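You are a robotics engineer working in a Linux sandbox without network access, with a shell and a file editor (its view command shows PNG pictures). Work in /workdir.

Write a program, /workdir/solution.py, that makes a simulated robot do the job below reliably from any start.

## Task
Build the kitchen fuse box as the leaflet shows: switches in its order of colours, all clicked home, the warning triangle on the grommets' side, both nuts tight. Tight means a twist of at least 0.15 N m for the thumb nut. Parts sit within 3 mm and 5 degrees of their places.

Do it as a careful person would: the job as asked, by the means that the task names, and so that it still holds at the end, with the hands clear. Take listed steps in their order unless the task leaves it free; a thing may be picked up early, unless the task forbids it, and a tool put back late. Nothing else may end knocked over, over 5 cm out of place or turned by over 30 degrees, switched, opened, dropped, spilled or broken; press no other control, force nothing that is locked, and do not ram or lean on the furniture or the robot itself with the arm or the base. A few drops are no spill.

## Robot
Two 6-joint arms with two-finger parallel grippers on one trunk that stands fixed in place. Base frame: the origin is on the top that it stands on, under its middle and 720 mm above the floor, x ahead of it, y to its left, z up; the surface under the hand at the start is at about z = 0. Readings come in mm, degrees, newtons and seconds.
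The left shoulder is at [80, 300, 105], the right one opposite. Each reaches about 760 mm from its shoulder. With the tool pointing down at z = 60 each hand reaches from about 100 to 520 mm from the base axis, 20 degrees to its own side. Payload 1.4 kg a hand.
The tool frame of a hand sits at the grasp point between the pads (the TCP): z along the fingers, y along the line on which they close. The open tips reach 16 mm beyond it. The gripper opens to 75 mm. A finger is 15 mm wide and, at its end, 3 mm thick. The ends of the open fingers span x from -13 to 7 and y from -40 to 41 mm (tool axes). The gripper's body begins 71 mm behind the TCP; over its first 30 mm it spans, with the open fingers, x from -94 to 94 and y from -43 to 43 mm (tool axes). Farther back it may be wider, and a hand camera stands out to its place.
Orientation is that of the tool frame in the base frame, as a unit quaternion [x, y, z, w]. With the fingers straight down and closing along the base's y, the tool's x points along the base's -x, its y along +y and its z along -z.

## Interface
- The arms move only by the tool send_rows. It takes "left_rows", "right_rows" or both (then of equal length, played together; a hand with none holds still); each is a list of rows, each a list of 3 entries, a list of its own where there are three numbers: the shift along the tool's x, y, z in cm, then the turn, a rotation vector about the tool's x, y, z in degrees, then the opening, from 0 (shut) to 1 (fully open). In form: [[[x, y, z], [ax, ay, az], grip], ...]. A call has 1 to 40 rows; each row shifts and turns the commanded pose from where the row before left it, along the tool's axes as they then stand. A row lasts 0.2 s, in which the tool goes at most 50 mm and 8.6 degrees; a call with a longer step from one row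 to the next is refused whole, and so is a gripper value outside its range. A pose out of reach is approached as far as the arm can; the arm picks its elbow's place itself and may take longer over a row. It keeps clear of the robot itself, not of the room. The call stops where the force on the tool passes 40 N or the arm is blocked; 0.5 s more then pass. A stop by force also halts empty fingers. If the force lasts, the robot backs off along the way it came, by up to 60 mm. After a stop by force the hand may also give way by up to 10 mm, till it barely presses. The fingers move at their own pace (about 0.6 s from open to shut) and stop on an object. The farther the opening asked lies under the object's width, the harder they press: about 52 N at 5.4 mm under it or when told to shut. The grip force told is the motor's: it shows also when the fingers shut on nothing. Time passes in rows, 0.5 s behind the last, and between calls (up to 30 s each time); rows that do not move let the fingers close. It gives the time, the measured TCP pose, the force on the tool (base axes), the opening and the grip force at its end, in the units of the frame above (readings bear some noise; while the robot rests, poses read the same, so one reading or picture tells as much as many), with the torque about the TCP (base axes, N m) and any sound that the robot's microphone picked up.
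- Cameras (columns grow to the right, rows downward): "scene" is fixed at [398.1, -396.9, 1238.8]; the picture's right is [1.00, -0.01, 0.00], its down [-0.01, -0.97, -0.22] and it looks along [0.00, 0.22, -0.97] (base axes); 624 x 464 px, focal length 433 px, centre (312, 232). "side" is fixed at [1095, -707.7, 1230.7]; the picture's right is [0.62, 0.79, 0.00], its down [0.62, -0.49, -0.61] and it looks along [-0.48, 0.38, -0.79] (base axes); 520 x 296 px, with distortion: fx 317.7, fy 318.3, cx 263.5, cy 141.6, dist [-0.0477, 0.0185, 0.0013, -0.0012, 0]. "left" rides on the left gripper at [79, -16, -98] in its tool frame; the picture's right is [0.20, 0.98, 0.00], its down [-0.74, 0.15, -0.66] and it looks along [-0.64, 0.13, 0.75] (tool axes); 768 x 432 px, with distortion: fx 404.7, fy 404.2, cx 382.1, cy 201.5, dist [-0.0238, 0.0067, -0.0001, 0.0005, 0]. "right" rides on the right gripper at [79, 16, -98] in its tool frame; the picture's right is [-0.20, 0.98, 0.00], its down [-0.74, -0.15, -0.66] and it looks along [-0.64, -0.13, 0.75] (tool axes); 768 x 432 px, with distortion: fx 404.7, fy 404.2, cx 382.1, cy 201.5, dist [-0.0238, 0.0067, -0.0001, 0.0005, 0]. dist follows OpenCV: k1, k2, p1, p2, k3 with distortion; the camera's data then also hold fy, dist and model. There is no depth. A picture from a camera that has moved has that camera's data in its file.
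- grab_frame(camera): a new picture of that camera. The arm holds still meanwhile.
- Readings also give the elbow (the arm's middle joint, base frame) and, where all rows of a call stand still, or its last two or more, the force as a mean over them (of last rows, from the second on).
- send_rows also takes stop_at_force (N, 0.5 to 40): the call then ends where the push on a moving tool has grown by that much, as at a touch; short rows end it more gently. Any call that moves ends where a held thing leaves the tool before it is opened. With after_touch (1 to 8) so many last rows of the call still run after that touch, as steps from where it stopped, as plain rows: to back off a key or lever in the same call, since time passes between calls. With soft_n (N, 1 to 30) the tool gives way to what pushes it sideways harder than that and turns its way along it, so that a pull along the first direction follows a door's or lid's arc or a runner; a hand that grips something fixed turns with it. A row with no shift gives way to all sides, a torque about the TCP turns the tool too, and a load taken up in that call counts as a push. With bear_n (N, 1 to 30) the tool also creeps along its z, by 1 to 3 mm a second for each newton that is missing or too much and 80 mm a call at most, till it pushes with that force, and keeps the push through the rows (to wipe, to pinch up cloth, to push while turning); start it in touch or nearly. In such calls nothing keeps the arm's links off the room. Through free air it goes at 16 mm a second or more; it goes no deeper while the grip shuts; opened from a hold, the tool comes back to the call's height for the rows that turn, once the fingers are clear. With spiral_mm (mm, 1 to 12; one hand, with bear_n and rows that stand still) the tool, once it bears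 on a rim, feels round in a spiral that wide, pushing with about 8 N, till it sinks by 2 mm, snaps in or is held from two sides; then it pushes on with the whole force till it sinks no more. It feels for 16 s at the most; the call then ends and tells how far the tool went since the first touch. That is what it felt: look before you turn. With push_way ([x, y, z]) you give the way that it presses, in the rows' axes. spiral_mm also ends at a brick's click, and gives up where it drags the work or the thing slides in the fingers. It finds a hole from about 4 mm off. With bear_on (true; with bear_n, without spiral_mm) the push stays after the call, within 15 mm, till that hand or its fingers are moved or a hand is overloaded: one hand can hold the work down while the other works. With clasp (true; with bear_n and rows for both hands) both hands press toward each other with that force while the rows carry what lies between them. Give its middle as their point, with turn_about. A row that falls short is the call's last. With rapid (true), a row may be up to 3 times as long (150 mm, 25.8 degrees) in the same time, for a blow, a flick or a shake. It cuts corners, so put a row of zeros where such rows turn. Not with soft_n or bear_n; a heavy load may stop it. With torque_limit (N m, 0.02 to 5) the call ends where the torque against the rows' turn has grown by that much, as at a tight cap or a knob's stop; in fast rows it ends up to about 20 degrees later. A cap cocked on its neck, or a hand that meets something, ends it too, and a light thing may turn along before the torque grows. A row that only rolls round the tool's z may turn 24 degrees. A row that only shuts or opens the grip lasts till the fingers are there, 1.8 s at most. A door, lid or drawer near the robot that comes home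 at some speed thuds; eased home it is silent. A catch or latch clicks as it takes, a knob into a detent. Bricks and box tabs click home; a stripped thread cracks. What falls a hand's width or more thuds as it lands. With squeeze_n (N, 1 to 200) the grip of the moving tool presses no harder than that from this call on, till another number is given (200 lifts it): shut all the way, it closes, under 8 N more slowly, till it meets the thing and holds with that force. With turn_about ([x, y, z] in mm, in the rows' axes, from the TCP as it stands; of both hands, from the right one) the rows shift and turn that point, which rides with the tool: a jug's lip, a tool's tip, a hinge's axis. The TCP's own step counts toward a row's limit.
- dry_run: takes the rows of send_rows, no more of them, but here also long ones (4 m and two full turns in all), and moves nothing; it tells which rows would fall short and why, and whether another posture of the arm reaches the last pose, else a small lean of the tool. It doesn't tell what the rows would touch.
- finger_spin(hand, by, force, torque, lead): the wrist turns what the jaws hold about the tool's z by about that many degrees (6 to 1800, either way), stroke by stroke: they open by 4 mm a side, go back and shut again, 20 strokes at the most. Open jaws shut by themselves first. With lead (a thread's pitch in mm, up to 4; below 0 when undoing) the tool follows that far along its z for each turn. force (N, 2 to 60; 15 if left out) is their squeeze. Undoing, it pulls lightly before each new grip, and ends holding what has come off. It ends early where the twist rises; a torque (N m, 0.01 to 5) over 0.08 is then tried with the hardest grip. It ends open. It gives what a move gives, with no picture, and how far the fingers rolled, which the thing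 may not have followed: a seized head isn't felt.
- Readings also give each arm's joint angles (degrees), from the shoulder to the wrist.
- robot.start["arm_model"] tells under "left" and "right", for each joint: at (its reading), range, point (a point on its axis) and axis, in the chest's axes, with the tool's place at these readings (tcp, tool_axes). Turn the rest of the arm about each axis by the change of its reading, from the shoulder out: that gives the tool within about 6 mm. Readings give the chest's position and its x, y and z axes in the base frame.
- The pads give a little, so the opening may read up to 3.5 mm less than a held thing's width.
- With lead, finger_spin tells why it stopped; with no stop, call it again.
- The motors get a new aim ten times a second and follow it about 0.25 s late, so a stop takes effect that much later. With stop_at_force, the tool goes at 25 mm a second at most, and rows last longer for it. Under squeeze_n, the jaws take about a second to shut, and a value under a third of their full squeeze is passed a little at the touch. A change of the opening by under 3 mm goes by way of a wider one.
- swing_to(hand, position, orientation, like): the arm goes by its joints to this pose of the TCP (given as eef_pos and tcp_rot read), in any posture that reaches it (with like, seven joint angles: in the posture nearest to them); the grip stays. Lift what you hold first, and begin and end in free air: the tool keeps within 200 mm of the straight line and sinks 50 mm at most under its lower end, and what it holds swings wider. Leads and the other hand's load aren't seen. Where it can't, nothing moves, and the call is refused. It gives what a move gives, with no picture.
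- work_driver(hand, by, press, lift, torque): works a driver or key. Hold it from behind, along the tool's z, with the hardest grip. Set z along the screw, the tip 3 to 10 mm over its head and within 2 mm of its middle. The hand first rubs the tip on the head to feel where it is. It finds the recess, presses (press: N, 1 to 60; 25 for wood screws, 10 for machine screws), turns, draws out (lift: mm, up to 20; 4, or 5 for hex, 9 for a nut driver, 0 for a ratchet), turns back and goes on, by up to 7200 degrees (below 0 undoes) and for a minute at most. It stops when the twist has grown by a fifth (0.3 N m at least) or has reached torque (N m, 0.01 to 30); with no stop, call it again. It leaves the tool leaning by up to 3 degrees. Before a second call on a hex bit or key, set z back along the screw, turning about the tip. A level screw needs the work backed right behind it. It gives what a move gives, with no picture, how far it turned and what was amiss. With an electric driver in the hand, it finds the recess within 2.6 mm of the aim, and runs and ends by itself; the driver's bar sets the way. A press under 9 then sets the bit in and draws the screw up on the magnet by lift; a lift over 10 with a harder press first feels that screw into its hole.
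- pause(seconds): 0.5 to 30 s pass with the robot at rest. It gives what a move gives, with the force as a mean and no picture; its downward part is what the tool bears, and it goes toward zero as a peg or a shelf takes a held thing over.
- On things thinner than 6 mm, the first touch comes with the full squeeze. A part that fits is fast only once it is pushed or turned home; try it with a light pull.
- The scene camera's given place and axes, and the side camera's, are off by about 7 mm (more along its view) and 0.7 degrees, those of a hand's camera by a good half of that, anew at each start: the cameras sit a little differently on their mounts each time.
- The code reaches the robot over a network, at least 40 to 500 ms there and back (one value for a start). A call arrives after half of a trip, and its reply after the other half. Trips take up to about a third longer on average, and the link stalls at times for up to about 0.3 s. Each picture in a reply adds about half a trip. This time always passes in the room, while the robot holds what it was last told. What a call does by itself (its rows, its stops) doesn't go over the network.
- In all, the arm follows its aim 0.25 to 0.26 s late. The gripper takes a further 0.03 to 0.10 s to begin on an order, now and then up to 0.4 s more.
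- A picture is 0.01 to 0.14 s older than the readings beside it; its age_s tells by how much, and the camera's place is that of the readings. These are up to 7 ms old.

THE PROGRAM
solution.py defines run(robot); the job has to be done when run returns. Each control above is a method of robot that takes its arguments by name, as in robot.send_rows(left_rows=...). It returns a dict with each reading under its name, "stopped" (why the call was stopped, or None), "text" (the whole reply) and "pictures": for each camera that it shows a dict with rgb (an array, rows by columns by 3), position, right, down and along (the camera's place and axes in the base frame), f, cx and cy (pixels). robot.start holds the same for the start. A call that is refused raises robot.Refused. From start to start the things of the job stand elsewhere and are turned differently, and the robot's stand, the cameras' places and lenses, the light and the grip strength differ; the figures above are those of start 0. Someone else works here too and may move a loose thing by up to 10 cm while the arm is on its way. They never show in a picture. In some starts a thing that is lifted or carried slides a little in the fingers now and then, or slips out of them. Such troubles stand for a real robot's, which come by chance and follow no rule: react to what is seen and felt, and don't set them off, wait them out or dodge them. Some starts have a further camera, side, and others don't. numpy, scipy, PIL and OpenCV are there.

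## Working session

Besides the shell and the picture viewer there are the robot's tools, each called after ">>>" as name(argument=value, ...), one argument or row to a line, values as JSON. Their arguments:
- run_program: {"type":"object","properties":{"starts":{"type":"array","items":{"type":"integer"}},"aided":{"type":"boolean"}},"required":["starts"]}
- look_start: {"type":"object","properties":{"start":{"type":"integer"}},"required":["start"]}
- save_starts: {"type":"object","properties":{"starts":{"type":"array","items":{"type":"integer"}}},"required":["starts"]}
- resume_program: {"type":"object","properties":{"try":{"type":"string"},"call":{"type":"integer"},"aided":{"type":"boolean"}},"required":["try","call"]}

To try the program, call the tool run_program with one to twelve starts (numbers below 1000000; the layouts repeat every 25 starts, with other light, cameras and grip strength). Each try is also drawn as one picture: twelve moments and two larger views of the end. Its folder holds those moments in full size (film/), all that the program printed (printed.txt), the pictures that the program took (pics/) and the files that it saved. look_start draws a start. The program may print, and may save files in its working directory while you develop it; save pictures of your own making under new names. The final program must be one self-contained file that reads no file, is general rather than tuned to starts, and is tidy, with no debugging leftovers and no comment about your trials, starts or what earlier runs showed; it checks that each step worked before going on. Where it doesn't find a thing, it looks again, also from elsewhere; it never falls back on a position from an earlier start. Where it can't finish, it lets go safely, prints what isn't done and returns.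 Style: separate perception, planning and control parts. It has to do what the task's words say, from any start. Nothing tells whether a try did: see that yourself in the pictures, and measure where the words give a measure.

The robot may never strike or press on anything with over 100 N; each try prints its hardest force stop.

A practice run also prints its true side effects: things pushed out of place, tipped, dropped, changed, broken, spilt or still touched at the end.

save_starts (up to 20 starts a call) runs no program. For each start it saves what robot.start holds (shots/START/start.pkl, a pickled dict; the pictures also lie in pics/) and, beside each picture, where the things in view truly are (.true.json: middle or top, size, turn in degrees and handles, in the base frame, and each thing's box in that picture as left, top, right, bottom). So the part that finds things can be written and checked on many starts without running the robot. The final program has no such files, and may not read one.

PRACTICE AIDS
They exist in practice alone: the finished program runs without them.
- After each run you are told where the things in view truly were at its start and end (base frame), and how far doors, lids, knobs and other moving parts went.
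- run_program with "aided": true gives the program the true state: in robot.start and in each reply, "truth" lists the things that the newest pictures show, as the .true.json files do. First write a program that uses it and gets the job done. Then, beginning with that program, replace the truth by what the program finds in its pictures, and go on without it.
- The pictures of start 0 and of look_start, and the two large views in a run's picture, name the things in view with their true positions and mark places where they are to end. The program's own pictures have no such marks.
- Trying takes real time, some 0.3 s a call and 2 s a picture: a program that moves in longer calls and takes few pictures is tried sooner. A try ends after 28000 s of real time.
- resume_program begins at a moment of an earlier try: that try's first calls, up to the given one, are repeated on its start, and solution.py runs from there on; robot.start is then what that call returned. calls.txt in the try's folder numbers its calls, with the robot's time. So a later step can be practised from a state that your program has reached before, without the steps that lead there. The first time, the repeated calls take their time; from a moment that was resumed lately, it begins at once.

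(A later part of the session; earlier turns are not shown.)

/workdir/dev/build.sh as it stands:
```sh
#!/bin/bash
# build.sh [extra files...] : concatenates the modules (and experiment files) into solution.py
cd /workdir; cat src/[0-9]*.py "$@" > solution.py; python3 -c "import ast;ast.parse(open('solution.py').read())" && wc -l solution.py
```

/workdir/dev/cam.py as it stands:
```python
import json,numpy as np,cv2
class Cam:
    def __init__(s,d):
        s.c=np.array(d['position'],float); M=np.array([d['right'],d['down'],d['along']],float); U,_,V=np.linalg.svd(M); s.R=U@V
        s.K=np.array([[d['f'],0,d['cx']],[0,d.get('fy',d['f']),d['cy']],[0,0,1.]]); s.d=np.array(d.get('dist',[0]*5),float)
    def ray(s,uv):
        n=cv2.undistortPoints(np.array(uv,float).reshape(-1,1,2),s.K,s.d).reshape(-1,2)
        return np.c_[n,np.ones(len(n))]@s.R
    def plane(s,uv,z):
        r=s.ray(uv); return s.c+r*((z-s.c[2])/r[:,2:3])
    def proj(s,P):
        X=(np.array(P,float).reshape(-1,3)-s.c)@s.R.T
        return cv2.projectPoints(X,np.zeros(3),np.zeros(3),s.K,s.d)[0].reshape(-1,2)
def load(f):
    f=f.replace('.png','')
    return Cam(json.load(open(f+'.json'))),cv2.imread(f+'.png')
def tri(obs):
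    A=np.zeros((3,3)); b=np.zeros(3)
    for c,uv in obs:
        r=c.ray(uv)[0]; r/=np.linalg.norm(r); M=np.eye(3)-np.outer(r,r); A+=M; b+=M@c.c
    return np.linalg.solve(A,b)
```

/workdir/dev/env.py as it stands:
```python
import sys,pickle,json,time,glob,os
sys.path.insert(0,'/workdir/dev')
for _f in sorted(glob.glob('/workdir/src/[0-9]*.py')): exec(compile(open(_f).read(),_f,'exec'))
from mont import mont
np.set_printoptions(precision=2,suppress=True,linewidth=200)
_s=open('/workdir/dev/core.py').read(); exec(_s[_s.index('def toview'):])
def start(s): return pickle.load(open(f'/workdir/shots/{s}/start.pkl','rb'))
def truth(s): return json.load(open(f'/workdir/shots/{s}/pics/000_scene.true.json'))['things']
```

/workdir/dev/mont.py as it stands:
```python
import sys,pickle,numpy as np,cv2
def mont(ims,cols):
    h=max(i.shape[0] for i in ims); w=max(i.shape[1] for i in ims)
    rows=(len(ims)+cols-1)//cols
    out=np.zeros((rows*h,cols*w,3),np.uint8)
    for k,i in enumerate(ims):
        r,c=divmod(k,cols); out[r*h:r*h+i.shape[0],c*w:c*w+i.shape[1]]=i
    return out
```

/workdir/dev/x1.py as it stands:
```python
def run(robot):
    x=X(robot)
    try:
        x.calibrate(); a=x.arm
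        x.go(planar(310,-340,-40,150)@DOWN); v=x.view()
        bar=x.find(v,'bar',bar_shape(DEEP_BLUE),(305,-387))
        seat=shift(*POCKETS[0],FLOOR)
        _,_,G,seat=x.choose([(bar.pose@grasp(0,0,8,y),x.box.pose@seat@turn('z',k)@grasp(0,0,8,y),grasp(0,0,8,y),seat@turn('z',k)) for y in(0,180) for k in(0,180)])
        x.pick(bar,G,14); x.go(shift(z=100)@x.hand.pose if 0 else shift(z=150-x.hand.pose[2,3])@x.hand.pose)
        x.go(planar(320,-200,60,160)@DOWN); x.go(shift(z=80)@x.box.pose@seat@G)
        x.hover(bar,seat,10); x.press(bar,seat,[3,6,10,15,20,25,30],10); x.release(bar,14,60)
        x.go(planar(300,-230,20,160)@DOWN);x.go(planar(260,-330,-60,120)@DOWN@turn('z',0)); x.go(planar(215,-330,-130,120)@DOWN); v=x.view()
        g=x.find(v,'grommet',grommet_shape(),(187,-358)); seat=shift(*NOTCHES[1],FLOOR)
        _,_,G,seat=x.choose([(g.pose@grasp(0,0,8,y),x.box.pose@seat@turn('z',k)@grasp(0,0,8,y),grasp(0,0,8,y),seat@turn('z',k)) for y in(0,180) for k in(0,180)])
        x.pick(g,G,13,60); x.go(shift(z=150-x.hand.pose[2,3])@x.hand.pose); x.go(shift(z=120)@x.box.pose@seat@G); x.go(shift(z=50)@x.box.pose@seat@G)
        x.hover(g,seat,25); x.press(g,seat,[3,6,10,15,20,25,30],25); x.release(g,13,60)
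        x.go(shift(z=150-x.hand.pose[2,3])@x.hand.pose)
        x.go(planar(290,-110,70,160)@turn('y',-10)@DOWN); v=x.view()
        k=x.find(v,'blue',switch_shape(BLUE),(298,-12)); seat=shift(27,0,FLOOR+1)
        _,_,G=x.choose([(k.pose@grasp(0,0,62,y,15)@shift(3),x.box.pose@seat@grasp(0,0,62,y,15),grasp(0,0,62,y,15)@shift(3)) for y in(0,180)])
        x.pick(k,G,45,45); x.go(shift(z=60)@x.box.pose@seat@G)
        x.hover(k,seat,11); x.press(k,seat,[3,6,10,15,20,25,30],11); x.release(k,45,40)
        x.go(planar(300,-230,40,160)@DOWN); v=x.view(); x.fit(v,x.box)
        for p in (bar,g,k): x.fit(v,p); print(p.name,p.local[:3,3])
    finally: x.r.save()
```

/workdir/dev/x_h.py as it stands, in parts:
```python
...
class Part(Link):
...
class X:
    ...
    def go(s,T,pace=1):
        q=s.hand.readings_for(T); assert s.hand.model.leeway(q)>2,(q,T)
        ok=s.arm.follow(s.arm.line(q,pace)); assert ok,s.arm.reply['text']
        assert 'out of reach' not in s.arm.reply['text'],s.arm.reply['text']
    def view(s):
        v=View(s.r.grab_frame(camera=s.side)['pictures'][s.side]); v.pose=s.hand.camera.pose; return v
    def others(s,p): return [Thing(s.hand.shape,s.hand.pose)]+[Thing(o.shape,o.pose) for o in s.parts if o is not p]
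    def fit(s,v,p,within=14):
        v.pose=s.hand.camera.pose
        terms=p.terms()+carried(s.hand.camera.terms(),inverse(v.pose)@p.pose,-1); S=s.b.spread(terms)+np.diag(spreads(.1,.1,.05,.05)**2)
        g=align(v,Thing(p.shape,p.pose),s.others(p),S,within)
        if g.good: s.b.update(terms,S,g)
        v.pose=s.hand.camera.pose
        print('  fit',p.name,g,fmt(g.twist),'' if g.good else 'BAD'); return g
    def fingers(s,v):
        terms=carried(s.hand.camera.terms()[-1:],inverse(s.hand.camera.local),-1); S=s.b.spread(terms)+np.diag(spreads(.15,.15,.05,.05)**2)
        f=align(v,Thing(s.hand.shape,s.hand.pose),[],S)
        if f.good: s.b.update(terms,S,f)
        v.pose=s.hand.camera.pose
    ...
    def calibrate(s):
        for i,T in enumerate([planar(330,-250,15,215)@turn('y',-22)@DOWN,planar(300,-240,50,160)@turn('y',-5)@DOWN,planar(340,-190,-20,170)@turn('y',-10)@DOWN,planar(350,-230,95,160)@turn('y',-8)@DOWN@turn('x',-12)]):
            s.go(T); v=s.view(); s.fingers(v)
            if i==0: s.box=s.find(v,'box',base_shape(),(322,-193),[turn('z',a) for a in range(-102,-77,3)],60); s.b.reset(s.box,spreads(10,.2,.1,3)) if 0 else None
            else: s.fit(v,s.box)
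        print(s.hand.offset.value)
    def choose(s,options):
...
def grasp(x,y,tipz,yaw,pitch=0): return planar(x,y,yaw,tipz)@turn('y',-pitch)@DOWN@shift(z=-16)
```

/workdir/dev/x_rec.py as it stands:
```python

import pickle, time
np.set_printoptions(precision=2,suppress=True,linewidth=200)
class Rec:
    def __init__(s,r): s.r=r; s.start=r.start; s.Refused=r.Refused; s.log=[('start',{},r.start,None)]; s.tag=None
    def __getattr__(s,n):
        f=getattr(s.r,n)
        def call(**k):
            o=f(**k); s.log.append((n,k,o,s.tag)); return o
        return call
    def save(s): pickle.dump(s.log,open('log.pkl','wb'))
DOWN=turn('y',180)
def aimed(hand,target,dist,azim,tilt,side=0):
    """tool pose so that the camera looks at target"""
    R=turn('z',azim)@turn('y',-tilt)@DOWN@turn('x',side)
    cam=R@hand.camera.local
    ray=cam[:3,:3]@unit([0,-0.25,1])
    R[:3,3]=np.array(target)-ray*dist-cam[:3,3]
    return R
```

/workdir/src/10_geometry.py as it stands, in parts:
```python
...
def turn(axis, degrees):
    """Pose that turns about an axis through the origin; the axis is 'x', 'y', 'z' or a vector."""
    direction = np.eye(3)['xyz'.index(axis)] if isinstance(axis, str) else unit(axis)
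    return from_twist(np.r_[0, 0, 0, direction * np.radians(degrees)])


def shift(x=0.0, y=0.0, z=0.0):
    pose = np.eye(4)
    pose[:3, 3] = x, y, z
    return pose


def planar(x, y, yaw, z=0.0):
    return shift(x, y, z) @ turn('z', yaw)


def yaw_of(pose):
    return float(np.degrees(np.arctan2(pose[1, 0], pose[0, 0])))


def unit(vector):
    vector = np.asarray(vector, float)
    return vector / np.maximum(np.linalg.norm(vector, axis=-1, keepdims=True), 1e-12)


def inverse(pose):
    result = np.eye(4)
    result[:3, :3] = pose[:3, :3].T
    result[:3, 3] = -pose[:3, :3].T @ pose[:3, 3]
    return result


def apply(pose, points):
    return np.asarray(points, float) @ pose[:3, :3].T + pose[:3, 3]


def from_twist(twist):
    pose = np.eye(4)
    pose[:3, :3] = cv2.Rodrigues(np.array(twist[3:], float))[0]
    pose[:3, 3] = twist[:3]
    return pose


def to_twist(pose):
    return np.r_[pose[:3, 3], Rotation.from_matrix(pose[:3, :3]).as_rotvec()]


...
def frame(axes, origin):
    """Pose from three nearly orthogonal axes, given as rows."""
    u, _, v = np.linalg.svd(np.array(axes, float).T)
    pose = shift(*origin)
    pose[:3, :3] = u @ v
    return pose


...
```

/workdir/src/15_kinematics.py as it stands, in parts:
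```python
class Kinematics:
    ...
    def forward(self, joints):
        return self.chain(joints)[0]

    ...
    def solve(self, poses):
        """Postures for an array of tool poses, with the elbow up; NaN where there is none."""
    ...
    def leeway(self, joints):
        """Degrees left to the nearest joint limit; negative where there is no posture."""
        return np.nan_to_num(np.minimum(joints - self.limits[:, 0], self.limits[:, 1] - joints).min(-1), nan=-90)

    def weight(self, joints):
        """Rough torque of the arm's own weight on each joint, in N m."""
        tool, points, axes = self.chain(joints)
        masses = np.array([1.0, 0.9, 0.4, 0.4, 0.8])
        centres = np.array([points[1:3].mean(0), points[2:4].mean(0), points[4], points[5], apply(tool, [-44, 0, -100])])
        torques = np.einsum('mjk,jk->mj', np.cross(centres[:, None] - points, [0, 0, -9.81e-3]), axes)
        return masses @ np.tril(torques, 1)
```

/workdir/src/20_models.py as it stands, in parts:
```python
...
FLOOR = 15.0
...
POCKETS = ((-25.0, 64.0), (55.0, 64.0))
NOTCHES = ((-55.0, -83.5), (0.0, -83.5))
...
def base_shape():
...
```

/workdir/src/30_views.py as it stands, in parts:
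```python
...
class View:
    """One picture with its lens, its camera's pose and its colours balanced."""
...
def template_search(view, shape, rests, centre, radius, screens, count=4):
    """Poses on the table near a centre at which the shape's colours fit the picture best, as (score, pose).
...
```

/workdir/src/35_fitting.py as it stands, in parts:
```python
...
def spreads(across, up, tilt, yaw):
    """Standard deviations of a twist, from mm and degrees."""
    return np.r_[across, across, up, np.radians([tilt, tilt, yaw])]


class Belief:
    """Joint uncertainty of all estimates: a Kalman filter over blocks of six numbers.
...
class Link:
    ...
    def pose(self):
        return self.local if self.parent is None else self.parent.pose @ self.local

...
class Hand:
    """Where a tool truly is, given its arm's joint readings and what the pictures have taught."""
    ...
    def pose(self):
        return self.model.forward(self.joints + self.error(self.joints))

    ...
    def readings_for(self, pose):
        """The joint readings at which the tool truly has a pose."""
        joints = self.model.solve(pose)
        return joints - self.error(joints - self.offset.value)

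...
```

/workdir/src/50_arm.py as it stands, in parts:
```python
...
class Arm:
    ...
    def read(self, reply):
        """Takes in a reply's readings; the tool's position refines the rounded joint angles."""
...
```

```bash
cd /workdir; cat > /tmp/t.py <<'EOF'
exec(open('/workdir/dev/env.py').read()); exec(open('/workdir/dev/x_rec.py').read()); exec(open('/workdir/dev/x_h.py').read())
st=start(0); b=Belief(); h=Hand(b,st,'right'); h.offset.value[:]=[-0.35,0.2,-0.35,-2.8,-0.65,2.15]
def lee(T): q=h.readings_for(T); print(T[:3,3],q,h.model.leeway(q))
for d,az,t,s in [(330,15,10,0),(300,50,5,0),(320,-20,12,0),(300,95,5,12),(300,95,5,-12),(300,95,0,0),(300,0,0,0),(330,20,20,0)]:
    lee(aimed(h,(335,-185,20),d,az,t,s))
print()
for T in [planar(310,-340,-40,150)@DOWN,planar(320,-200,60,160)@DOWN,planar(300,-230,20,160)@DOWN,planar(260,-330,-60,120)@DOWN,planar(215,-330,-130,120)@DOWN,planar(290,-110,70,160)@turn('y',-10)@DOWN,planar(300,-230,40,160)@DOWN]: lee(T)
box=planar(346,-179,-90.3)
for y in (0,180):
  lee(planar(305,-387,-61)@grasp(0,0,8,y)); lee(box@shift(*POCKETS[0],FLOOR)@grasp(0,0,8,y));lee(box@shift(*POCKETS[0],FLOOR+80)@grasp(0,0,8,y))
  lee(planar(187,-358,-32)@grasp(0,0,8,y)); lee(box@shift(*NOTCHES[1],FLOOR)@grasp(0,0,8,y));lee(box@shift(*NOTCHES[1],FLOOR+120)@grasp(0,0,8,y))
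  lee(planar(298,-12,-87)@grasp(0,0,62,y,15));lee(planar(298,-12,-87,45)@grasp(0,0,62,y,15)); lee(box@shift(27,0,FLOOR)@grasp(0,0,62,y,15));lee(box@shift(27,0,FLOOR+60)@grasp(0,0,62,y,15))
  print()
EOF
python3 /tmp/t.py
```

```text
[ 232.8  -198.7   200.97] [ 29.74 -12.58  97.4   88.43  93.12  12.02] -0.4285166771885969
[ 281.69 -232.29  183.73] [ 20.93  -3.27  93.79  88.06  88.19 -31.48] -0.06452979630118705
[ 243.06 -138.46  189.5 ] [ 40.1   -5.16  93.69  88.3  100.99  57.04] -0.3000449904778151
[ 295.87 -258.67  177.88] [ 19.23 -16.05 106.9   79.24  88.76 -77.54] 8.763019930231977
[ 366.01 -252.91  182.21] [ 13.63  21.94  65.59 106.64  84.08 -85.04] -18.64167280295031
[ 329.48 -241.65  189.25] [ 21.42   4.13  85.71  93.1   90.65 -76.09] -5.100483591832742
[ 279.05 -174.56  189.25] [25.87  5.63 84.06 93.24 90.65 23.37] -5.244824642297701
[ 206.32 -217.78  180.47] [ 30.67 -29.57 113.44  79.36  94.16   7.56] 8.63856083346873

[ 310. -340.  150.] [-13.17   4.23  94.65  84.06  90.65  24.33] 3.9394026882422537
[ 320. -200.  160.] [ 26.46   9.43  86.49  87.02  90.65 -36.04] 0.9838997337771644
[ 300. -230.  160.] [17.19  4.95 91.58 86.41 90.65 -5.31] 1.5918216108672851
[ 260. -330.  120.] [-16.69  -8.94 114.12  77.76  90.65  40.81] 10.24025094105373
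[ 215. -330.  120.] [-26.31 -29.53 127.71  84.76  90.65 101.19] 3.2370137284502363
[ 290. -110.  160.] [ 41.28   6.35  89.05  78.77  85.81 -30.85] 9.22794194977486
[ 300. -230.  160.] [ 20.12   4.27  92.32  86.35  90.65 -22.38] 1.651945066390411
[ 305. -387.   24.] [-24.87   9.21 118.33  55.4   90.65  33.63] 32.60126990625709
[ 410.13 -154.34   39.  ] [ 16.58  22.46  97.39  63.09  90.65 104.37] 13.625528126250146
[ 410.13 -154.34  119.  ] [ 16.58  20.22  82.12  80.6   90.65 104.37] 7.398642140460268
[ 187. -358.   24.] [-25.97 -15.67 141.73  56.89  90.65   3.52] 31.114804057833126
[ 262.5  -178.56   39.  ] [ 21.34  -9.01 132.98  58.97  90.65 109.14] 8.860364566644051
[ 262.5  -178.56  159.  ] [ 21.34 -11.83 107.59  87.18  90.65 109.14] 0.8205197599674676
[297.78  -7.86  77.45] [ 51.29  26.81  81.21  86.16 100.63 136.78] -18.775938501098125
[297.78  -7.86 122.45] [ 51.29  27.02  70.68  96.49 100.63 136.78] -18.775938501098125
[ 345.88 -201.86   92.45] [ 19.43   8.12 102.16  77.74 104.78 107.86] 10.144776162331056
[ 345.88 -201.86  152.45] [ 19.43   8.23  88.38  91.41 104.78 107.86] -3.4124869147960197

[ 305. -387.   24.] [ -11.86   -4.78  132.99   54.73   90.65 -133.36] -15.364635586658665
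[ 410.13 -154.34   39.  ] [ 28.8   29.81  86.52  66.6   90.65 -63.41] 21.39609282034222
[ 410.13 -154.34  119.  ] [ 28.8   28.6   70.08  84.26  90.65 -63.41] 3.744642349432141
[ 187. -358.   24.] [ -20.73  -41.14  154.19   69.89   90.65 -171.24] -53.23609974109067
[ 262.5  -178.56   39.  ] [ 39.59   1.08 123.63  58.22  90.65 -52.61] 29.77594957445804
[ 262.5  -178.56  159.  ] [ 39.59  -2.09  99.06  85.97  90.65 -52.61] 2.030849516928484
[298.22 -16.14  77.45] [ 50.31  18.78  92.54  60.54  80.47 -44.21] 27.46035504402137
[298.22 -16.14 122.45] [ 50.31  18.36  82.86  70.64  80.47 -44.21] 17.359456201628646
[ 345.84 -210.14   92.45] [ 17.72   4.79 105.89  67.61  76.37 -73.9 ] 20.391380036475752
[ 345.84 -210.14  152.45] [ 17.72   4.8   92.22  81.27  76.37 -73.9 ] 6.730303762748591
```

```bash
cd /workdir; python3 - <<'EOF'
s=open('dev/x_h.py').read()
s=s.replace("""        q=s.hand.readings_for(T); assert s.hand.model.leeway(q)>2,(q,T)
""","""        q=s.hand.readings_for(T)
        for _ in range(30):
            if s.hand.model.leeway(q)>3: break
            p=T[:3,3].copy(); r=unit((p-s.hand.model.base)*[1,1,0]); T=shift(*p)@turn(np.cross(r,[0,0,1]),1.5)@shift(*-p)@T; q=s.hand.readings_for(T)
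        assert s.hand.model.leeway(q)>2,(q,T)
""")
a=s.index("        for i,T in enumerate([planar(330"); b=s.index("        print(s.hand.offset.value)")
s=s[:a]+"""        for i,(d,az,t) in enumerate([(310,15,18),(290,55,8),(300,-20,15),(290,95,5)]):
            s.go(aimed(s.hand,(335,-185,20),d,az,t)); v=s.view(); s.fingers(v)
            if i==0:
                r=template_search(v,base_shape(),[turn('z',a) for a in range(-102,-77,3)],np.array((330.,-185)),60,s.others(None))
                s.box=Part(s.b,'box',base_shape(),r[0][1],spreads(25,.2,.1,5)); s.parts.append(s.box)
            s.fit(v,s.box,12); print(s.box.pose[:3,3],yaw_of(s.box.pose))
"""+s[b:]
open('dev/x_h.py','w').write(s)
s=open('dev/x1.py').read()
s=s.replace("x.go(shift(z=120)@x.box.pose@seat@G)","x.go(shift(z=90)@x.box.pose@seat@G)")
open('dev/x1.py','w').write(s)
EOF
dev/build.sh dev/x_rec.py dev/x_h.py dev/x1.py
```

```text
1194 solution.py
```

>>> run_program(
  starts=[0],
  aided=true,
)

```text
start 0: the program crashed; ended at 129 s after 63 calls; force stops 0; side effects: none; picture: runs/010_start0/film.png
truly, at the start (base frame, mm): busbar comb middle [97.0, 127.0, 5.0], turned -54.0 degrees; cable grommet middle [178.0, -248.0, 10.0], turned 167.0 degrees; cable grommet middle [187.0, -358.0, 10.0], turned -32.0 degrees; fuse box cover middle [623.0, -469.0, 34.0], turned -174.0 degrees; red main switch middle [589.0, 159.0, 41.0], turned 19.0 degrees; surge protector base middle [449.0, 232.0, 29.0], turned 143.0 degrees; black leakage switch middle [173.0, 314.0, 41.0], turned 157.0 degrees; purple hob breaker middle [355.0, 99.0, 41.0], turned -87.0 degrees; blue oven breaker middle [298.0, -12.0, 41.0], turned -87.0 degrees; yellow socket breaker middle [361.0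, 213.0, 41.0], turned -119.0 degrees; orange fridge breaker middle [349.0, 48.0, 41.0], turned -86.0 degrees; green light breaker middle [397.0, 149.0, 41.0], turned -86.0 degrees; surge cartridge middle [237.0, 179.0, 12.0], turned 174.0 degrees; blue neutral bar middle [305.0, -387.0, 12.0], turned -61.0 degrees; green earth bar middle [526.0, 287.0, 12.0], turned -115.0 degrees; clear window middle [388.0, -568.0, 9.0], turned -18.0 degrees
truly, at the end (base frame, mm): busbar comb middle [97.0, 127.0, 5.0], turned -54.0 degrees; cable grommet middle [178.0, -248.0, 10.0], turned 167.0 degrees; cable grommet middle [187.0, -358.0, 10.0], turned -32.0 degrees; fuse box cover middle [623.0, -469.0, 34.0], turned -174.0 degrees; red main switch middle [589.0, 159.0, 41.0], turned 19.0 degrees; surge protector base middle [449.0, 232.0, 29.0], turned 143.0 degrees; black leakage switch middle [173.0, 314.0, 41.0], turned 157.0 degrees; purple hob breaker middle [355.0, 99.0, 41.0], turned -87.0 degrees; blue oven breaker middle [298.0, -12.0, 41.0], turned -87.0 degrees; yellow socket breaker middle [361.0, 213.0, 41.0], turned -119.0 degrees; orange fridge breaker middle [349.0, 48.0, 41.0], turned -86.0 degrees; green light breaker middle [397.0, 149.0, 41.0], turned -86.0 degrees; surge cartridge middle [237.0, 179.0, 12.0], turned 174.0 degrees; blue neutral bar middle [394.0, -155.0, 28.0], turned 90.0 degrees; green earth bar middle [526.0, 287.0, 12.0], turned -115.0 degrees; clear window middle [388.0, -568.0, 9.0], turned -18.0 degrees
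 {} []
F=20 [-1.46 -0.13 -0.96 -0.05  0.43 -0.11] F [0.0, 1.7, 17.6] w 13.0 None {} []
F=25 [-1.41 -0.46 -1.42 -0.17  0.46 -0.24] F [-0.3, 0.1, 23.3] w 13.0 None {} []
F=30 [-0.48 -2.65 -3.98 -0.67  0.2  -0.11] F [0.6, 0.6, 27.6] w 13.0 None {} []
off [-1.15  0.53  0.06  0.29  0.4  -0.21] F [2.1, 0.1, 1.0] w 13.0 None {} []
  fit box edges 0.69 of 483, colours 0.95 [-0.23 -0.91 -0.27 -0.03  0.07  0.  ] 
  fit bar edges 0.63 of 272, colours 0.80 [ 0.29  1.13  0.76  0.78 -0.07 -0.28] 
placed bar [-25.8   64.26  15.73] -0.4317480302819116 [ 0.23 -0.74]
  fit grommet edges 0.65 of 130, colours 0.83 [ 0.36 -0.11  0.27 -0.01 -0.12 -2.79] 
grommet [ 198.54 -357.64    0.02] 147.24271741862592
  fit grommet edges 0.51 of 140, colours 0.83 [-1.85 -0.47  0.41  0.05  0.08  0.18] 
at grasp 18.270333677473708 [  0.31  -0.07 -14.62   0.08   0.25  -0.02]
width 0.0 40.2 [-0.   -0.01 -0.01  0.01 -0.   -0.  ]
Traceback (most recent call last):
  File "solution.py", line 1184, in run
    x.pick(g,G,13,60); x.go(shift(z=150-x.hand.pose[2,3])@x.hand.pose); x.go(shift(z=90)@x.box.pose@seat@G); x.go(shift(z=50)@x.box.pose@seat@G)
                       ~~~~^^^^^^^^^^^^^^^^^^^^^^^^^^^^^^^^^^^^^^^^^^^
  File "solution.py", line 1111, in go
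    assert 'out of reach' not in s.arm.reply['text'],s.arm.reply['text']
           ^^^^^^^^^^^^^^^^^^^^^^^^^^^^^^^^^^^^^^^^^
AssertionError: t: 129.0
left_eef_pos: [398.2, 291.4, 117.2]
left_tcp_rot: [-0.004, 1.0, -0.01, -0.001]
left_contact_force: [0.0, -0.6, 0.2]
left_moment: [0.01, 0.02, 0.01]
left_grip_width: 75.1
left_grasp_force: 0.2
left_joint angles: [0.7, 24.8, 0.0, 76.1, 79.1, 88.8, 1.2]
left_elbow: [189.4, 298.5, 343.0]
right_eef_pos: [193.1, -356.9, 158.5]
right_tcp_rot: [0.253, 0.967, -0.002, -0.003]
right_contact_force: [-0.4, 1.7, -2.4]
right_moment: [-0.1, -0.06, -0.05]
right_grip_width: 0.0
right_grasp_force: 39.5
right_joint angles: [-24.2, -17.3, 0.0, 111.6, 86.1, 90.3, 5.0]
right_elbow: [5.6, -275.5, 355.4]
right hand out of reach, approached as far as the arm can: row 3 (row 3: joint 4 at its end (1 is at the shoulder); short by 5.0 mm and 0.0 degrees)
right joints allow a turn about the tool's z of: [20.0, -40.0]
chest position: [0.1, -0.1, 105.0]
chest axes: [[1.0, 0.0, 0.0], [0.0, 1.0, 0.0], [0.0, 0.0, 1.0]]
```

```bash
cd /workdir; head -40 runs/010_start0/printed.txt; cat runs/010_start0/calls.txt | cut -c1-150 | tail -45
```

```text
  fit box edges 0.69 of 552, colours 0.95 [-0.26  6.9  -9.09 -2.15 -2.72 -3.84] 
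[ 339.52 -173.1     0.  ] -87.42775051408593
  fit box edges 0.71 of 628, colours 0.95 [-2.64 -2.31  2.24 -0.05  0.78 -0.01] 
[ 346.2  -177.62    0.  ] -90.3248440121856
  fit box edges 0.66 of 587, colours 0.97 [ 0.1   0.69  0.66  0.13 -0.05  0.01] 
[ 346.46 -176.22    0.  ] -90.03571704194631
  fit box edges 0.71 of 549, colours 0.96 [-1.32 -1.82 -0.13 -0.24  0.24  0.04] 
[ 347.45 -177.29   -0.  ] -90.46124049828778
[-0.63  0.58 -1.08 -2.63 -0.73  2.39]
  fit bar edges 0.54 of 213, colours 0.62 [ 0.69  0.29  0.07  0.01  0.04 -1.84] 
bar [ 320.88 -389.43    0.01] 118.20764648029407
  fit bar edges 0.49 of 281, colours 0.74 [-0.95  0.67 -0.26 -0.06 -0.01 -0.1 ] 
at grasp 0.9613774627893391 [-0.67 -0.34 -0.63 -0.21 -0.23 -0.22]
width 13.0 51.7 [0. 0. 0. 0. 0. 0.]
  fit box edges 0.51 of 372, colours 0.97 [-0.27 -1.12  0.6   0.03 -0.03 -0.06] 
  fit bar edges 0.47 of 202, colours 0.76 [-0.18  0.2  -0.22  0.31 -0.    0.15] 
  fit box edges 0.51 of 364, colours 0.95 [-0.   -0.38  0.17  0.07 -0.03 -0.02] 
  fit bar edges 0.43 of 201, colours 0.74 [-0.13  0.09 -0.16  0.16  0.05 -0.02] 
hover 1.1616320662046062 4 [-0.03  0.09  8.84  0.11  0.19 -0.49]
down [-0.28  0.2   1.29  0.2   0.21 -0.24] F [-2.3, -0.9, -0.7] w 13.0 None {} []
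F=3 [-0.37  0.2   1.11  0.13  0.31 -0.19] F [-0.7, -0.2, 0.1] w 13.0 None {} []
F=6 [-0.83  0.32  0.68  0.11  0.41 -0.19] F [1.7, 1.8, 4.0] w 13.0 None {} []
F=10 [-1.31  0.35 -0.6   0.07  0.47 -0.16] F [0.2, 0.8, 7.6] w 13.0 None {'heard': 'snap'} []
F=15 [-1.27  0.06 -0.86 -0.02  0.43 -0.14] F [0.3, 0.2, 13.0] w 13.0 None {} []
F=20 [-1.46 -0.13 -0.96 -0.05  0.43 -0.11] F [0.0, 1.7, 17.6] w 13.0 None {} []
F=25 [-1.41 -0.46 -1.42 -0.17  0.46 -0.24] F [-0.3, 0.1, 23.3] w 13.0 None {} []
F=30 [-0.48 -2.65 -3.98 -0.67  0.2  -0.11] F [0.6, 0.6, 27.6] w 13.0 None {} []
off [-1.15  0.53  0.06  0.29  0.4  -0.21] F [2.1, 0.1, 1.0] w 13.0 None {} []
  fit box edges 0.69 of 483, colours 0.95 [-0.23 -0.91 -0.27 -0.03  0.07  0.  ] 
  fit bar edges 0.63 of 272, colours 0.80 [ 0.29  1.13  0.76  0.78 -0.07 -0.28] 
placed bar [-25.8   64.26  15.73] -0.4317480302819116 [ 0.23 -0.74]
  fit grommet edges 0.65 of 130, colours 0.83 [ 0.36 -0.11  0.27 -0.01 -0.12 -2.79] 
grommet [ 198.54 -357.64    0.02] 147.24271741862592
  fit grommet edges 0.51 of 140, colours 0.83 [-1.85 -0.47  0.41  0.05  0.08  0.18] 
at grasp 18.270333677473708 [  0.31  -0.07 -14.62   0.08   0.25  -0.02]
width 0.0 40.2 [-0.   -0.01 -0.01  0.01 -0.   -0.  ]
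Traceback (most recent call last):
19 46.6 s send_rows
20 53.1 s send_rows
21 56.0 s send_rows
22 60.1 s send_rows
23 60.3 s grab_frame
24 62.6 s send_rows
25 62.8 s grab_frame
26 64.5 s send_rows
27 66.0 s send_rows
28 67.5 s send_rows
29 69.0 s send_rows
30 71.8 s send_rows
31 73.5 s send_rows
32 75.2 s send_rows
33 77.0 s send_rows
34 78.7 s send_rows
35 80.4 s send_rows
36 82.1 s send_rows
37 83.8 s send_rows
38 85.1 s send_rows
39 86.5 s send_rows
40 89.8 s send_rows
41 91.1 s send_rows
42 91.2 s grab_frame
43 96.0 s send_rows
44 100.8 s send_rows
45 105.1 s send_rows
46 105.2 s grab_frame
47 111.1 s send_rows
48 111.3 s grab_frame
49 113.9 s send_rows
50 114.8 s send_rows
51 115.7 s send_rows
52 116.7 s send_rows
53 117.5 s send_rows
54 118.4 s send_rows
55 119.3 s send_rows
56 120.2 s send_rows
57 121.0 s send_rows
58 121.9 s send_rows
59 122.8 s send_rows
60 123.7 s send_rows
61 124.8 s send_rows
62 127.7 s send_rows
63 129.0 s send_rows
```

```bash
cd /workdir; cat > /tmp/t.py <<'EOF'
exec(open('/workdir/dev/env.py').read())
L=pickle.load(open('runs/010_start0/log.pkl','rb'))
for i in (49,50,51,61):
    print(i,[l for l in L[i][2]['text'].split('\n') if 'right' in l and ('reach' in l or 'pos' in l or 'joint' in l)])
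print(L[34][2]['text'])
F=pickle.load(open('dev/fit1.pkl','rb'))
print(type(F), F.keys() if hasattr(F,'keys') else len(F))
EOF
python3 /tmp/t.py; sed -n 1,63p dev/dims.py | cut -c1-220 | head -30
```

```text
49 ['right_eef_pos: [185.3, -353.1, 38.8]', 'right_joint angles: [-24.0, -13.5, 0.0, 137.2, 60.1, 90.6, 5.6]', "right joints allow a turn about the tool's z of: [120.0, 0.0]"]
50 ['right_eef_pos: [185.3, -353.2, 38.9]', 'right_joint angles: [-24.1, -13.5, 0.0, 137.2, 60.1, 90.6, 5.6]', "right hand out of reach, approached as far as the arm can: row 1 (row 1: the arm would meet the robot's body; short by 4.0 mm and 1.0 degrees)", "right joints allow a turn about the tool's z of: [120.0, 0.0]"]
51 ['right_eef_pos: [185.4, -353.2, 38.9]', 'right_joint angles: [-24.1, -13.5, 0.0, 137.2, 60.1, 90.6, 5.6]', "right hand out of reach, approached as far as the arm can: row 1 (row 1: the arm would meet the robot's body; short by 8.0 mm and 1.0 degrees)", "right joints allow a turn about the tool's z of: [120.0, 0.0]"]
61 ['right_eef_pos: [185.6, -353.4, 39.1]', 'right_joint angles: [-24.1, -13.5, 0.0, 137.1, 60.1, 90.6, 5.6]', "right joints allow a turn about the tool's z of: [120.0, 0.0]"]
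t: 78.7
left_eef_pos: [398.2, 291.4, 117.2]
left_tcp_rot: [-0.004, 1.0, -0.01, -0.001]
left_contact_force: [-0.1, 0.5, -1.1]
left_moment: [0.0, 0.03, 0.05]
left_grip_width: 75.1
left_grasp_force: 0.1
left_joint angles: [0.7, 24.8, 0.0, 76.1, 79.1, 88.8, 1.2]
left_elbow: [189.4, 298.5, 343.0]
right_eef_pos: [397.7, -157.3, 38.8]
right_tcp_rot: [0.72, -0.693, -0.011, 0.027]
right_contact_force: [0.3, 0.2, 13.0]
right_moment: [-0.12, -0.09, -0.03]
right_grip_width: 13.0
right_grasp_force: 51.6
right_joint angles: [29.0, 30.1, 0.0, 86.4, 66.9, 89.8, -63.2]
right_elbow: [191.8, -226.1, 332.5]
right joints allow a turn about the tool's z of: [190.0, -50.0]
chest position: [0.1, -0.1, 105.0]
chest axes: [[1.0, 0.0, 0.0002], [0.0, 1.0, -0.0001], [-0.0002, 0.0001, 1.0]]
<class 'tuple'> 2
from core import *
def topo(shape):
    rows=[];off=0
    for s in shape.solids:
        for i,j,f,g,sm in s.edges:
            c=max(1,round(np.linalg.norm(s.corners[j]-s.corners[i])/shape.pitch))
            rows+=[(off+i,off+j,(k+.5)/c) for k in range(c)]
        off+=len(s.corners)
    r=np.array(rows); a,b,t=r[:,0].astype(int),r[:,1].astype(int),r[:,2:]
    P=shape.corners[a]*(1-t)+shape.corners[b]*t; k=shape.distance(P)>-0.12
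    return a[k],b[k],t[k]
def fitdims(items,views,occl,fixed=(),spreads=(4,3,2,1.5,1,1,.8,.8),camsd=(0.3,0.001),maxd=330,free=None,dimsd=3,extra=()):
    """items: dict name->[builder,pose,sd6]; views: dict k->View; occl: dict k->list of Things"""
    global D
    used=set(); D0=dict(D)
    import __main__,core
    class Spy(dict): pass
    for n,it in items.items(): it[0]()
    D0=dict(D); names=[]
    base={n:it[0]().corners for n,it in items.items()}; JD={n:{} for n in items}
    for k in list(D):
        if k in fixed or (free and k not in free): continue
        D[k]+=0.02
        for n,it in items.items():
            d=(it[0]().corners-base[n])/0.02
            if np.abs(d).max()>0.1: JD[n][k]=d
        D[k]-=0.02
        if any(k in JD[n] for n in items): names.append(k)
    ks=list(views); N=len(names)+6*len(items)+6*len(ks); tot=np.zeros(N)
    sd=np.r_[[dimsd]*len(names),np.concatenate([it[2] for it in items.values()]),np.tile([camsd[0]]*3+[camsd[1]]*3,len(ks))]
```

```bash
cd /workdir; cat > /tmp/t.py <<'EOF'
exec(open('/workdir/dev/env.py').read())
F=pickle.load(open('dev/fit1.pkl','rb'))
for f in F:
    print(type(f), list(f.keys())[:30] if hasattr(f,'keys') else len(f))
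    if hasattr(f,'keys'):
        k=list(f)[0]; print(type(f[k]), f[k] if not hasattr(f[k],'keys') else f[k].keys())
S=pickle.load(open('runs/006_start0/sfm.pkl','rb')); print(type(S)); print(S[0].keys() if isinstance(S,list) else (S.keys() if hasattr(S,'keys') else [type(x) for x in S]))
EOF
python3 /tmp/t.py; cat dev/fitkin.py | cut -c1-260; cat dev/t8.py | cut -c1-260
```

```text
<class 'dict'> ['busbar comb0', 'cable grommet1', 'cable grommet2', 'fuse box cover3', 'red main switch4', 'surge protector base5', 'black leakage switch6', 'purple hob breaker7', 'blue oven breaker8', 'yellow socket breaker9', 'orange fridge breaker10', 'green light breaker11', 'surge cartridge12', 'blue neutral bar13', 'green earth bar14', 'clear window15', 'nut16', 'nut17', 'box']
<class 'numpy.ndarray'> [[  0.61   0.01  -0.79 107.06]
 [ -0.79   0.01  -0.61 128.14]
 [  0.     1.     0.01   4.52]
 [  0.     0.     0.     1.  ]]
<class 'dict'> [0, 1, 2, 3, 4, 5, 6, 7, 8, 9, 10, 11, 12, 13, 14, 15, 16, 17, 18, 19, 20, 21, 22, 23, 24, 25, 26, 27, 28, 29]
<class 'numpy.ndarray'> [[   0.22    0.7     0.67  324.78]
 [   0.97   -0.19   -0.12 -272.86]
 [   0.05    0.68   -0.73  218.5 ]
 [   0.      0.      0.      1.  ]]
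<class 'tuple'>
[<class 'list'>, <class 'numpy.ndarray'>, <class 'numpy.ndarray'>]
from lib import *
from cam import *
import sys
from scipy.optimize import least_squares
run=sys.argv[1]
F,X,pl=pickle.load(open(run+'/sfm.pkl','rb')); L=pickle.load(open(run+'/log.pkl','rb')); st=L[0][2]
np.set_printoptions(precision=2,suppress=True,linewidth=200)
def grav(K,q):
    p,R,pts,axs=K.chain(q)
    ms=[(1.0,(pts[1]+pts[2])/2,2),(0.9,(pts[2]+pts[3])/2,3),(0.4,pts[4],4),(0.4,pts[5],5),(0.8,p-R[:,2]*100,6)]
    return np.array([sum(m*9.81e-3*np.cross(c-pts[j],[0,0,-1])@axs[j] for m,c,k in ms if k>j) for j in range(6)])
for h in('right','left'):
    K=Kin(st,h); D=[]
    for f in F:
        if f['h']!=h or sum(f['n'])<40: continue
        p=np.array(f['rd'][h+'_eef_pos']); R=Rot.from_quat(f['rd'][h+'_tcp_rot']).as_matrix()
        c0=Cam(st['pictures'][h]); p0=np.array(st[h+'_eef_pos']); R0=Rot.from_quat(st[h+'_tcp_rot']).as_matrix(); R=f['cam'].R.T@c0.R@R0; p1=f['cam'].c-R@R0.T@(c0.c-p0); cr=p1-p; p=p1
        q=K.ik(p,R,np.delete(f['rd'][h+'_joint angles'],2)); p,R,_,_=K.chain(q)
        tag=[l for l in L[:f['i']+1] if l[3] is not None and l[3][0]==h]
        e=np.zeros(6)
        if tag:
            qc=K.ik(tag[-1][3][1],tag[-1][3][2],q); e=qc-q
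        D.append(dict(q=q,cp=R.T@(f['cam'].c-p),cR=R.T@f['cam'].R.T,f=f,g=grav(K,q),e=e,cr=cr))
    print(h,len(D),np.mean([d['cp'] for d in D],0),np.std([d['cp'] for d in D],0))
    for name,free in [('off',range(0,16)),('off+grav',range(0,19)),('off+grav+bl',range(0,25))]:
        free=list(free)
        def res(y,pr=True):
            x=np.zeros(25); x[free]=y; out=[]
            for d in D:
                dq=x[:6]+np.r_[0,x[16:19]*(d['g'][1:4]),0,0]+x[19:25]*np.clip(d['e']/0.3,-1,1)
                p,R,_,_=K.chain(d['q']+dq)
                c=p+R@(d['cp']+x[6:9]); Rc=R@Rot.from_rotvec(x[9:12],degrees=True).as_matrix()@d['cR']
                t=d['f']['true']; G=Rz(x[14]); ct=G@t.c*(1+x[15]/100)+np.r_[x[12:14],0]
                out.append(np.r_[ct-c,3*Rot.from_matrix(G@t.R.T@Rc.T).as_rotvec(degrees=True)])
            if not pr: return np.array(out)
            return np.r_[np.ravel(out),x[:6]/3,x[6:9]/5,x[9:12]/0.5,x[12:16]/20,x[16:]/3]
        s=least_squares(res,np.zeros(len(free)),loss='soft_l1',f_scale=1)
        r=res(s.x,False); print(name,'rms',np.sqrt((r**2).mean(0))/[1,1,1,3,3,3],'\n  dq',s.x[:6],'cam',s.x[6:12],'G',s.x[12:16],s.x[16:])
    print(np.array([d['g'] for d in D]).mean(0),np.array([d['g'] for d in D]).std(0))
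    for d,x in zip(D,r): print(d['f']['i'],[int(a) for a in d['f']['n']],x/[1,1,1,3,3,3],'lag',d['e'],'creep',d['cr'].round(1))
from env import *
import types
L=pickle.load(open('../runs/007_start0/log.pkl','rb')); st=L[0][2]
b=Belief(); hand=Hand(b,st,'right'); arm=Arm(types.SimpleNamespace(start=st),hand); K=hand.model; prev=hand.joints; aim=K.tool.copy()
for i,(n,k,o,t) in enumerate(L[1:48]):
    if n=='send_rows':
        arm.read(o); dq=hand.joints-prev; prev=hand.joints
        print(t[0][:2],len(k['right_rows']),o['t'],'dq',dq.round(1),'err',hand.joints-t[1],'ref',hand.joints-np.array(o['right_joint angles'])[K.USED])
    else:
        v=View(o['pictures']['right']); q=K.solve(v.pose@inverse(hand.given_mount)); print('   pic',o['taken'],q-hand.joints,(v.pose@inverse(hand.given_mount))[:3,3]-arm.reply['right_eef_pos'])
```

```bash
cd /workdir; cat > /tmp/t.py <<'EOF'
exec(open('/workdir/dev/env.py').read())
from scipy.optimize import least_squares
P,C=pickle.load(open('dev/fit1.pkl','rb'))
import cam
F,X,pl=pickle.load(open('runs/006_start0/sfm.pkl','rb')); L=pickle.load(open('runs/006_start0/log.pkl','rb')); st=L[0][2]
tr=truth(0); A=[];B=[]
for n,t in zip(P,tr):
    c=P[n][:3,3].copy()
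    if 'comb' in n: c=apply(P[n],[0,0,13])
    print(n,c[:2]-t['centre'][:2],t['centre'],P[n][2,3].round(2),(yaw_of(P[n])-t['yaw']+90)%180-90); A.append(c[:2]);B.append(t['centre'][:2])
M,_=cv2.estimateAffinePartial2D(np.array(A),np.array(B,float),method=cv2.LMEDS); print(M*1000); print(np.array(A)@M[:,:2].T+M[:,2]-B)
s=np.hypot(*M[0,:2]); G=planar(M[0,2],M[1,2],np.degrees(np.arctan2(M[1,0],M[0,0])))
for side in ('right','left'):
    b=Belief(); h=Hand(b,st,side); K=h.model; D=[]
    for k,T in C.items():
        f=F[k]
        if f['h']!=side or sum(f['n'])<40: continue
        T=T.copy(); T[:3,3]*=s; T=G@T
        c0=View(st['pictures'][side]).pose; cp=frame(f['cam'].R,f['cam'].c)
        q=K.solve(cp@inverse(h.camera.local))
        if np.isnan(q).any(): continue
        D.append((q,T))
    def res(x,raw=False):
        o=[]
        for q,T in D:
            Tm=shift(*x[12:15])@K.forward(q+x[:6]+np.r_[0,x[15:19],0]*K.weight(q))@h.camera.local@from_twist(x[6:12]*[1,1,1,.01745,.01745,.01745])
            t=to_twist(inverse(T)@Tm); o.append(t*[1,1,1,172,172,172])
        if raw: return np.array(o)
        return np.r_[np.ravel(o),x[:6]/10,x[6:9]/10,x[9:12]/2,x[12:15]/60,x[15:]/.6]
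    r=least_squares(res,np.zeros(19),loss='soft_l1'); x=r.x
    sd=np.sqrt(np.diag(np.linalg.inv(r.jac.T@r.jac)))*.4
    print(side,len(D),'rms',np.sqrt((res(x,True)**2).mean(0)),'\n off',x[:6],sd[:6],'\n cam',x[6:12],'\n base',x[12:15],sd[12:15],'sag',x[15:],sd[15:])
    Th=shift(*x[12:15])@K.forward(K.home+x[:6]+np.r_[0,x[15:19],0]*K.weight(K.home)); print(' home error',Th[:3,3]-K.tool[:3,3], K.points)
EOF
python3 /tmp/t.py
```

```text
busbar comb0 [-0.21 -6.83] [97.0, 127.0, 5.0] 4.52 1.812795009501059
cable grommet1 [ 9.   -2.75] [178.0, -248.0, 10.0] 0.11 1.3416514440982041
cable grommet2 [10.9  -0.88] [187.0, -358.0, 10.0] 0.26 0.9124651100824508
fuse box cover3 [9.81 9.04] [623.0, -469.0, 34.0] -0.02 1.3595025917870203
red main switch4 [-1.34  5.34] [589.0, 159.0, 41.0] -0.63 1.6550664633260368
surge protector base5 [-3.27  1.4 ] [449.0, 232.0, 29.0] 0.18 1.0038543102146207
black leakage switch6 [-3.39 -4.78] [173.0, 314.0, 41.0] -1.03 0.636021014794153
purple hob breaker7 [-0.36 -0.8 ] [355.0, 99.0, 41.0] 0.09 1.3823691395244424
blue oven breaker8 [ 2.55 -1.95] [298.0, -12.0, 41.0] 0.4 1.2311680605131272
yellow socket breaker9 [-3.18 -0.2 ] [361.0, 213.0, 41.0] 0.29 1.0259886794075186
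orange fridge breaker10 [ 1.15 -1.  ] [349.0, 48.0, 41.0] 0.1 1.1366012884374896
green light breaker11 [-1.41  0.6 ] [397.0, 149.0, 41.0] -0.06 1.9522075794293556
surge cartridge12 [-2.52 -3.7 ] [237.0, 179.0, 12.0] 0.7 1.3494782806090768
blue neutral bar13 [10.37  1.26] [305.0, -387.0, 12.0] 1.3 1.0200281982790216
green earth bar14 [-5.4   3.98] [526.0, 287.0, 12.0] 0.49 1.4831401061040879
clear window15 [12.8   3.85] [388.0, -568.0, 9.0] 0.39 0.6917417689760441
[[ 1002.05    24.   -3056.25]
 [  -24.    1002.05  8628.26]]
[[-0.19 -0.28]
 [ 0.31  0.87]
 [-0.36  2.27]
 [-2.99  1.54]
 [ 0.75  0.21]
 [ 0.19 -0.19]
 [ 1.32  0.41]
 [-0.34 -0.48]
 [-0.23 -0.56]
 [-0.4   0.28]
 [-0.06 -0.68]
 [-0.07  0.04]
 [-0.89 -0.34]
 [-1.3   1.53]
 [-0.41  0.71]
 [-2.97  1.71]]
right 45 rms [1.38 1.57 0.88 1.18 0.95 1.47] 
 off [-0.47 -0.98 -0.13 -2.17 -0.71  2.14] [0.03 0.07 0.49 0.17 0.03 0.73] 
 cam [ 2.39  3.44 -4.55  0.21  0.13 -0.04] 
 base [-13.78  -0.93  -6.83] [0.14 0.16 0.71] sag [ 0.07 -0.04  0.21  0.18] [0.01 0.09 0.09 0.26]
 home error [-3.63  0.04 -4.6 ] [[  60.1 -300.1   64.1]
 [  80.1 -299.9  105. ]
 [ 193.1 -298.6  343.6]
 [ 444.6 -295.8  363. ]
 [ 483.8 -295.4  288.9]
 [ 444.2 -295.1  253.7]]
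left 28 rms [1.38 1.85 1.33 1.83 1.91 1.23] 
 off [-0.37  1.05  3.24 -0.74 -0.42 -3.96] [0.05 0.09 1.09 0.21 0.05 0.73] 
 cam [ 2.21 -3.85  5.12 -0.04 -0.17 -0.2 ] 
 base [-4.49 -1.54  6.47] [0.22 0.25 2.07] sag [-0.07 -0.59  0.86 -0.01] [0.01 0.22 0.28 0.24]
 home error [-2.33  2.46  2.86] [[ 60.1 299.9  64.1]
 [ 80.1 299.6 105. ]
 [190.8 298.3 344.7]
 [442.7 295.2 357.3]
 [482.1 294.8 283.2]
 [442.6 294.6 248. ]]
```

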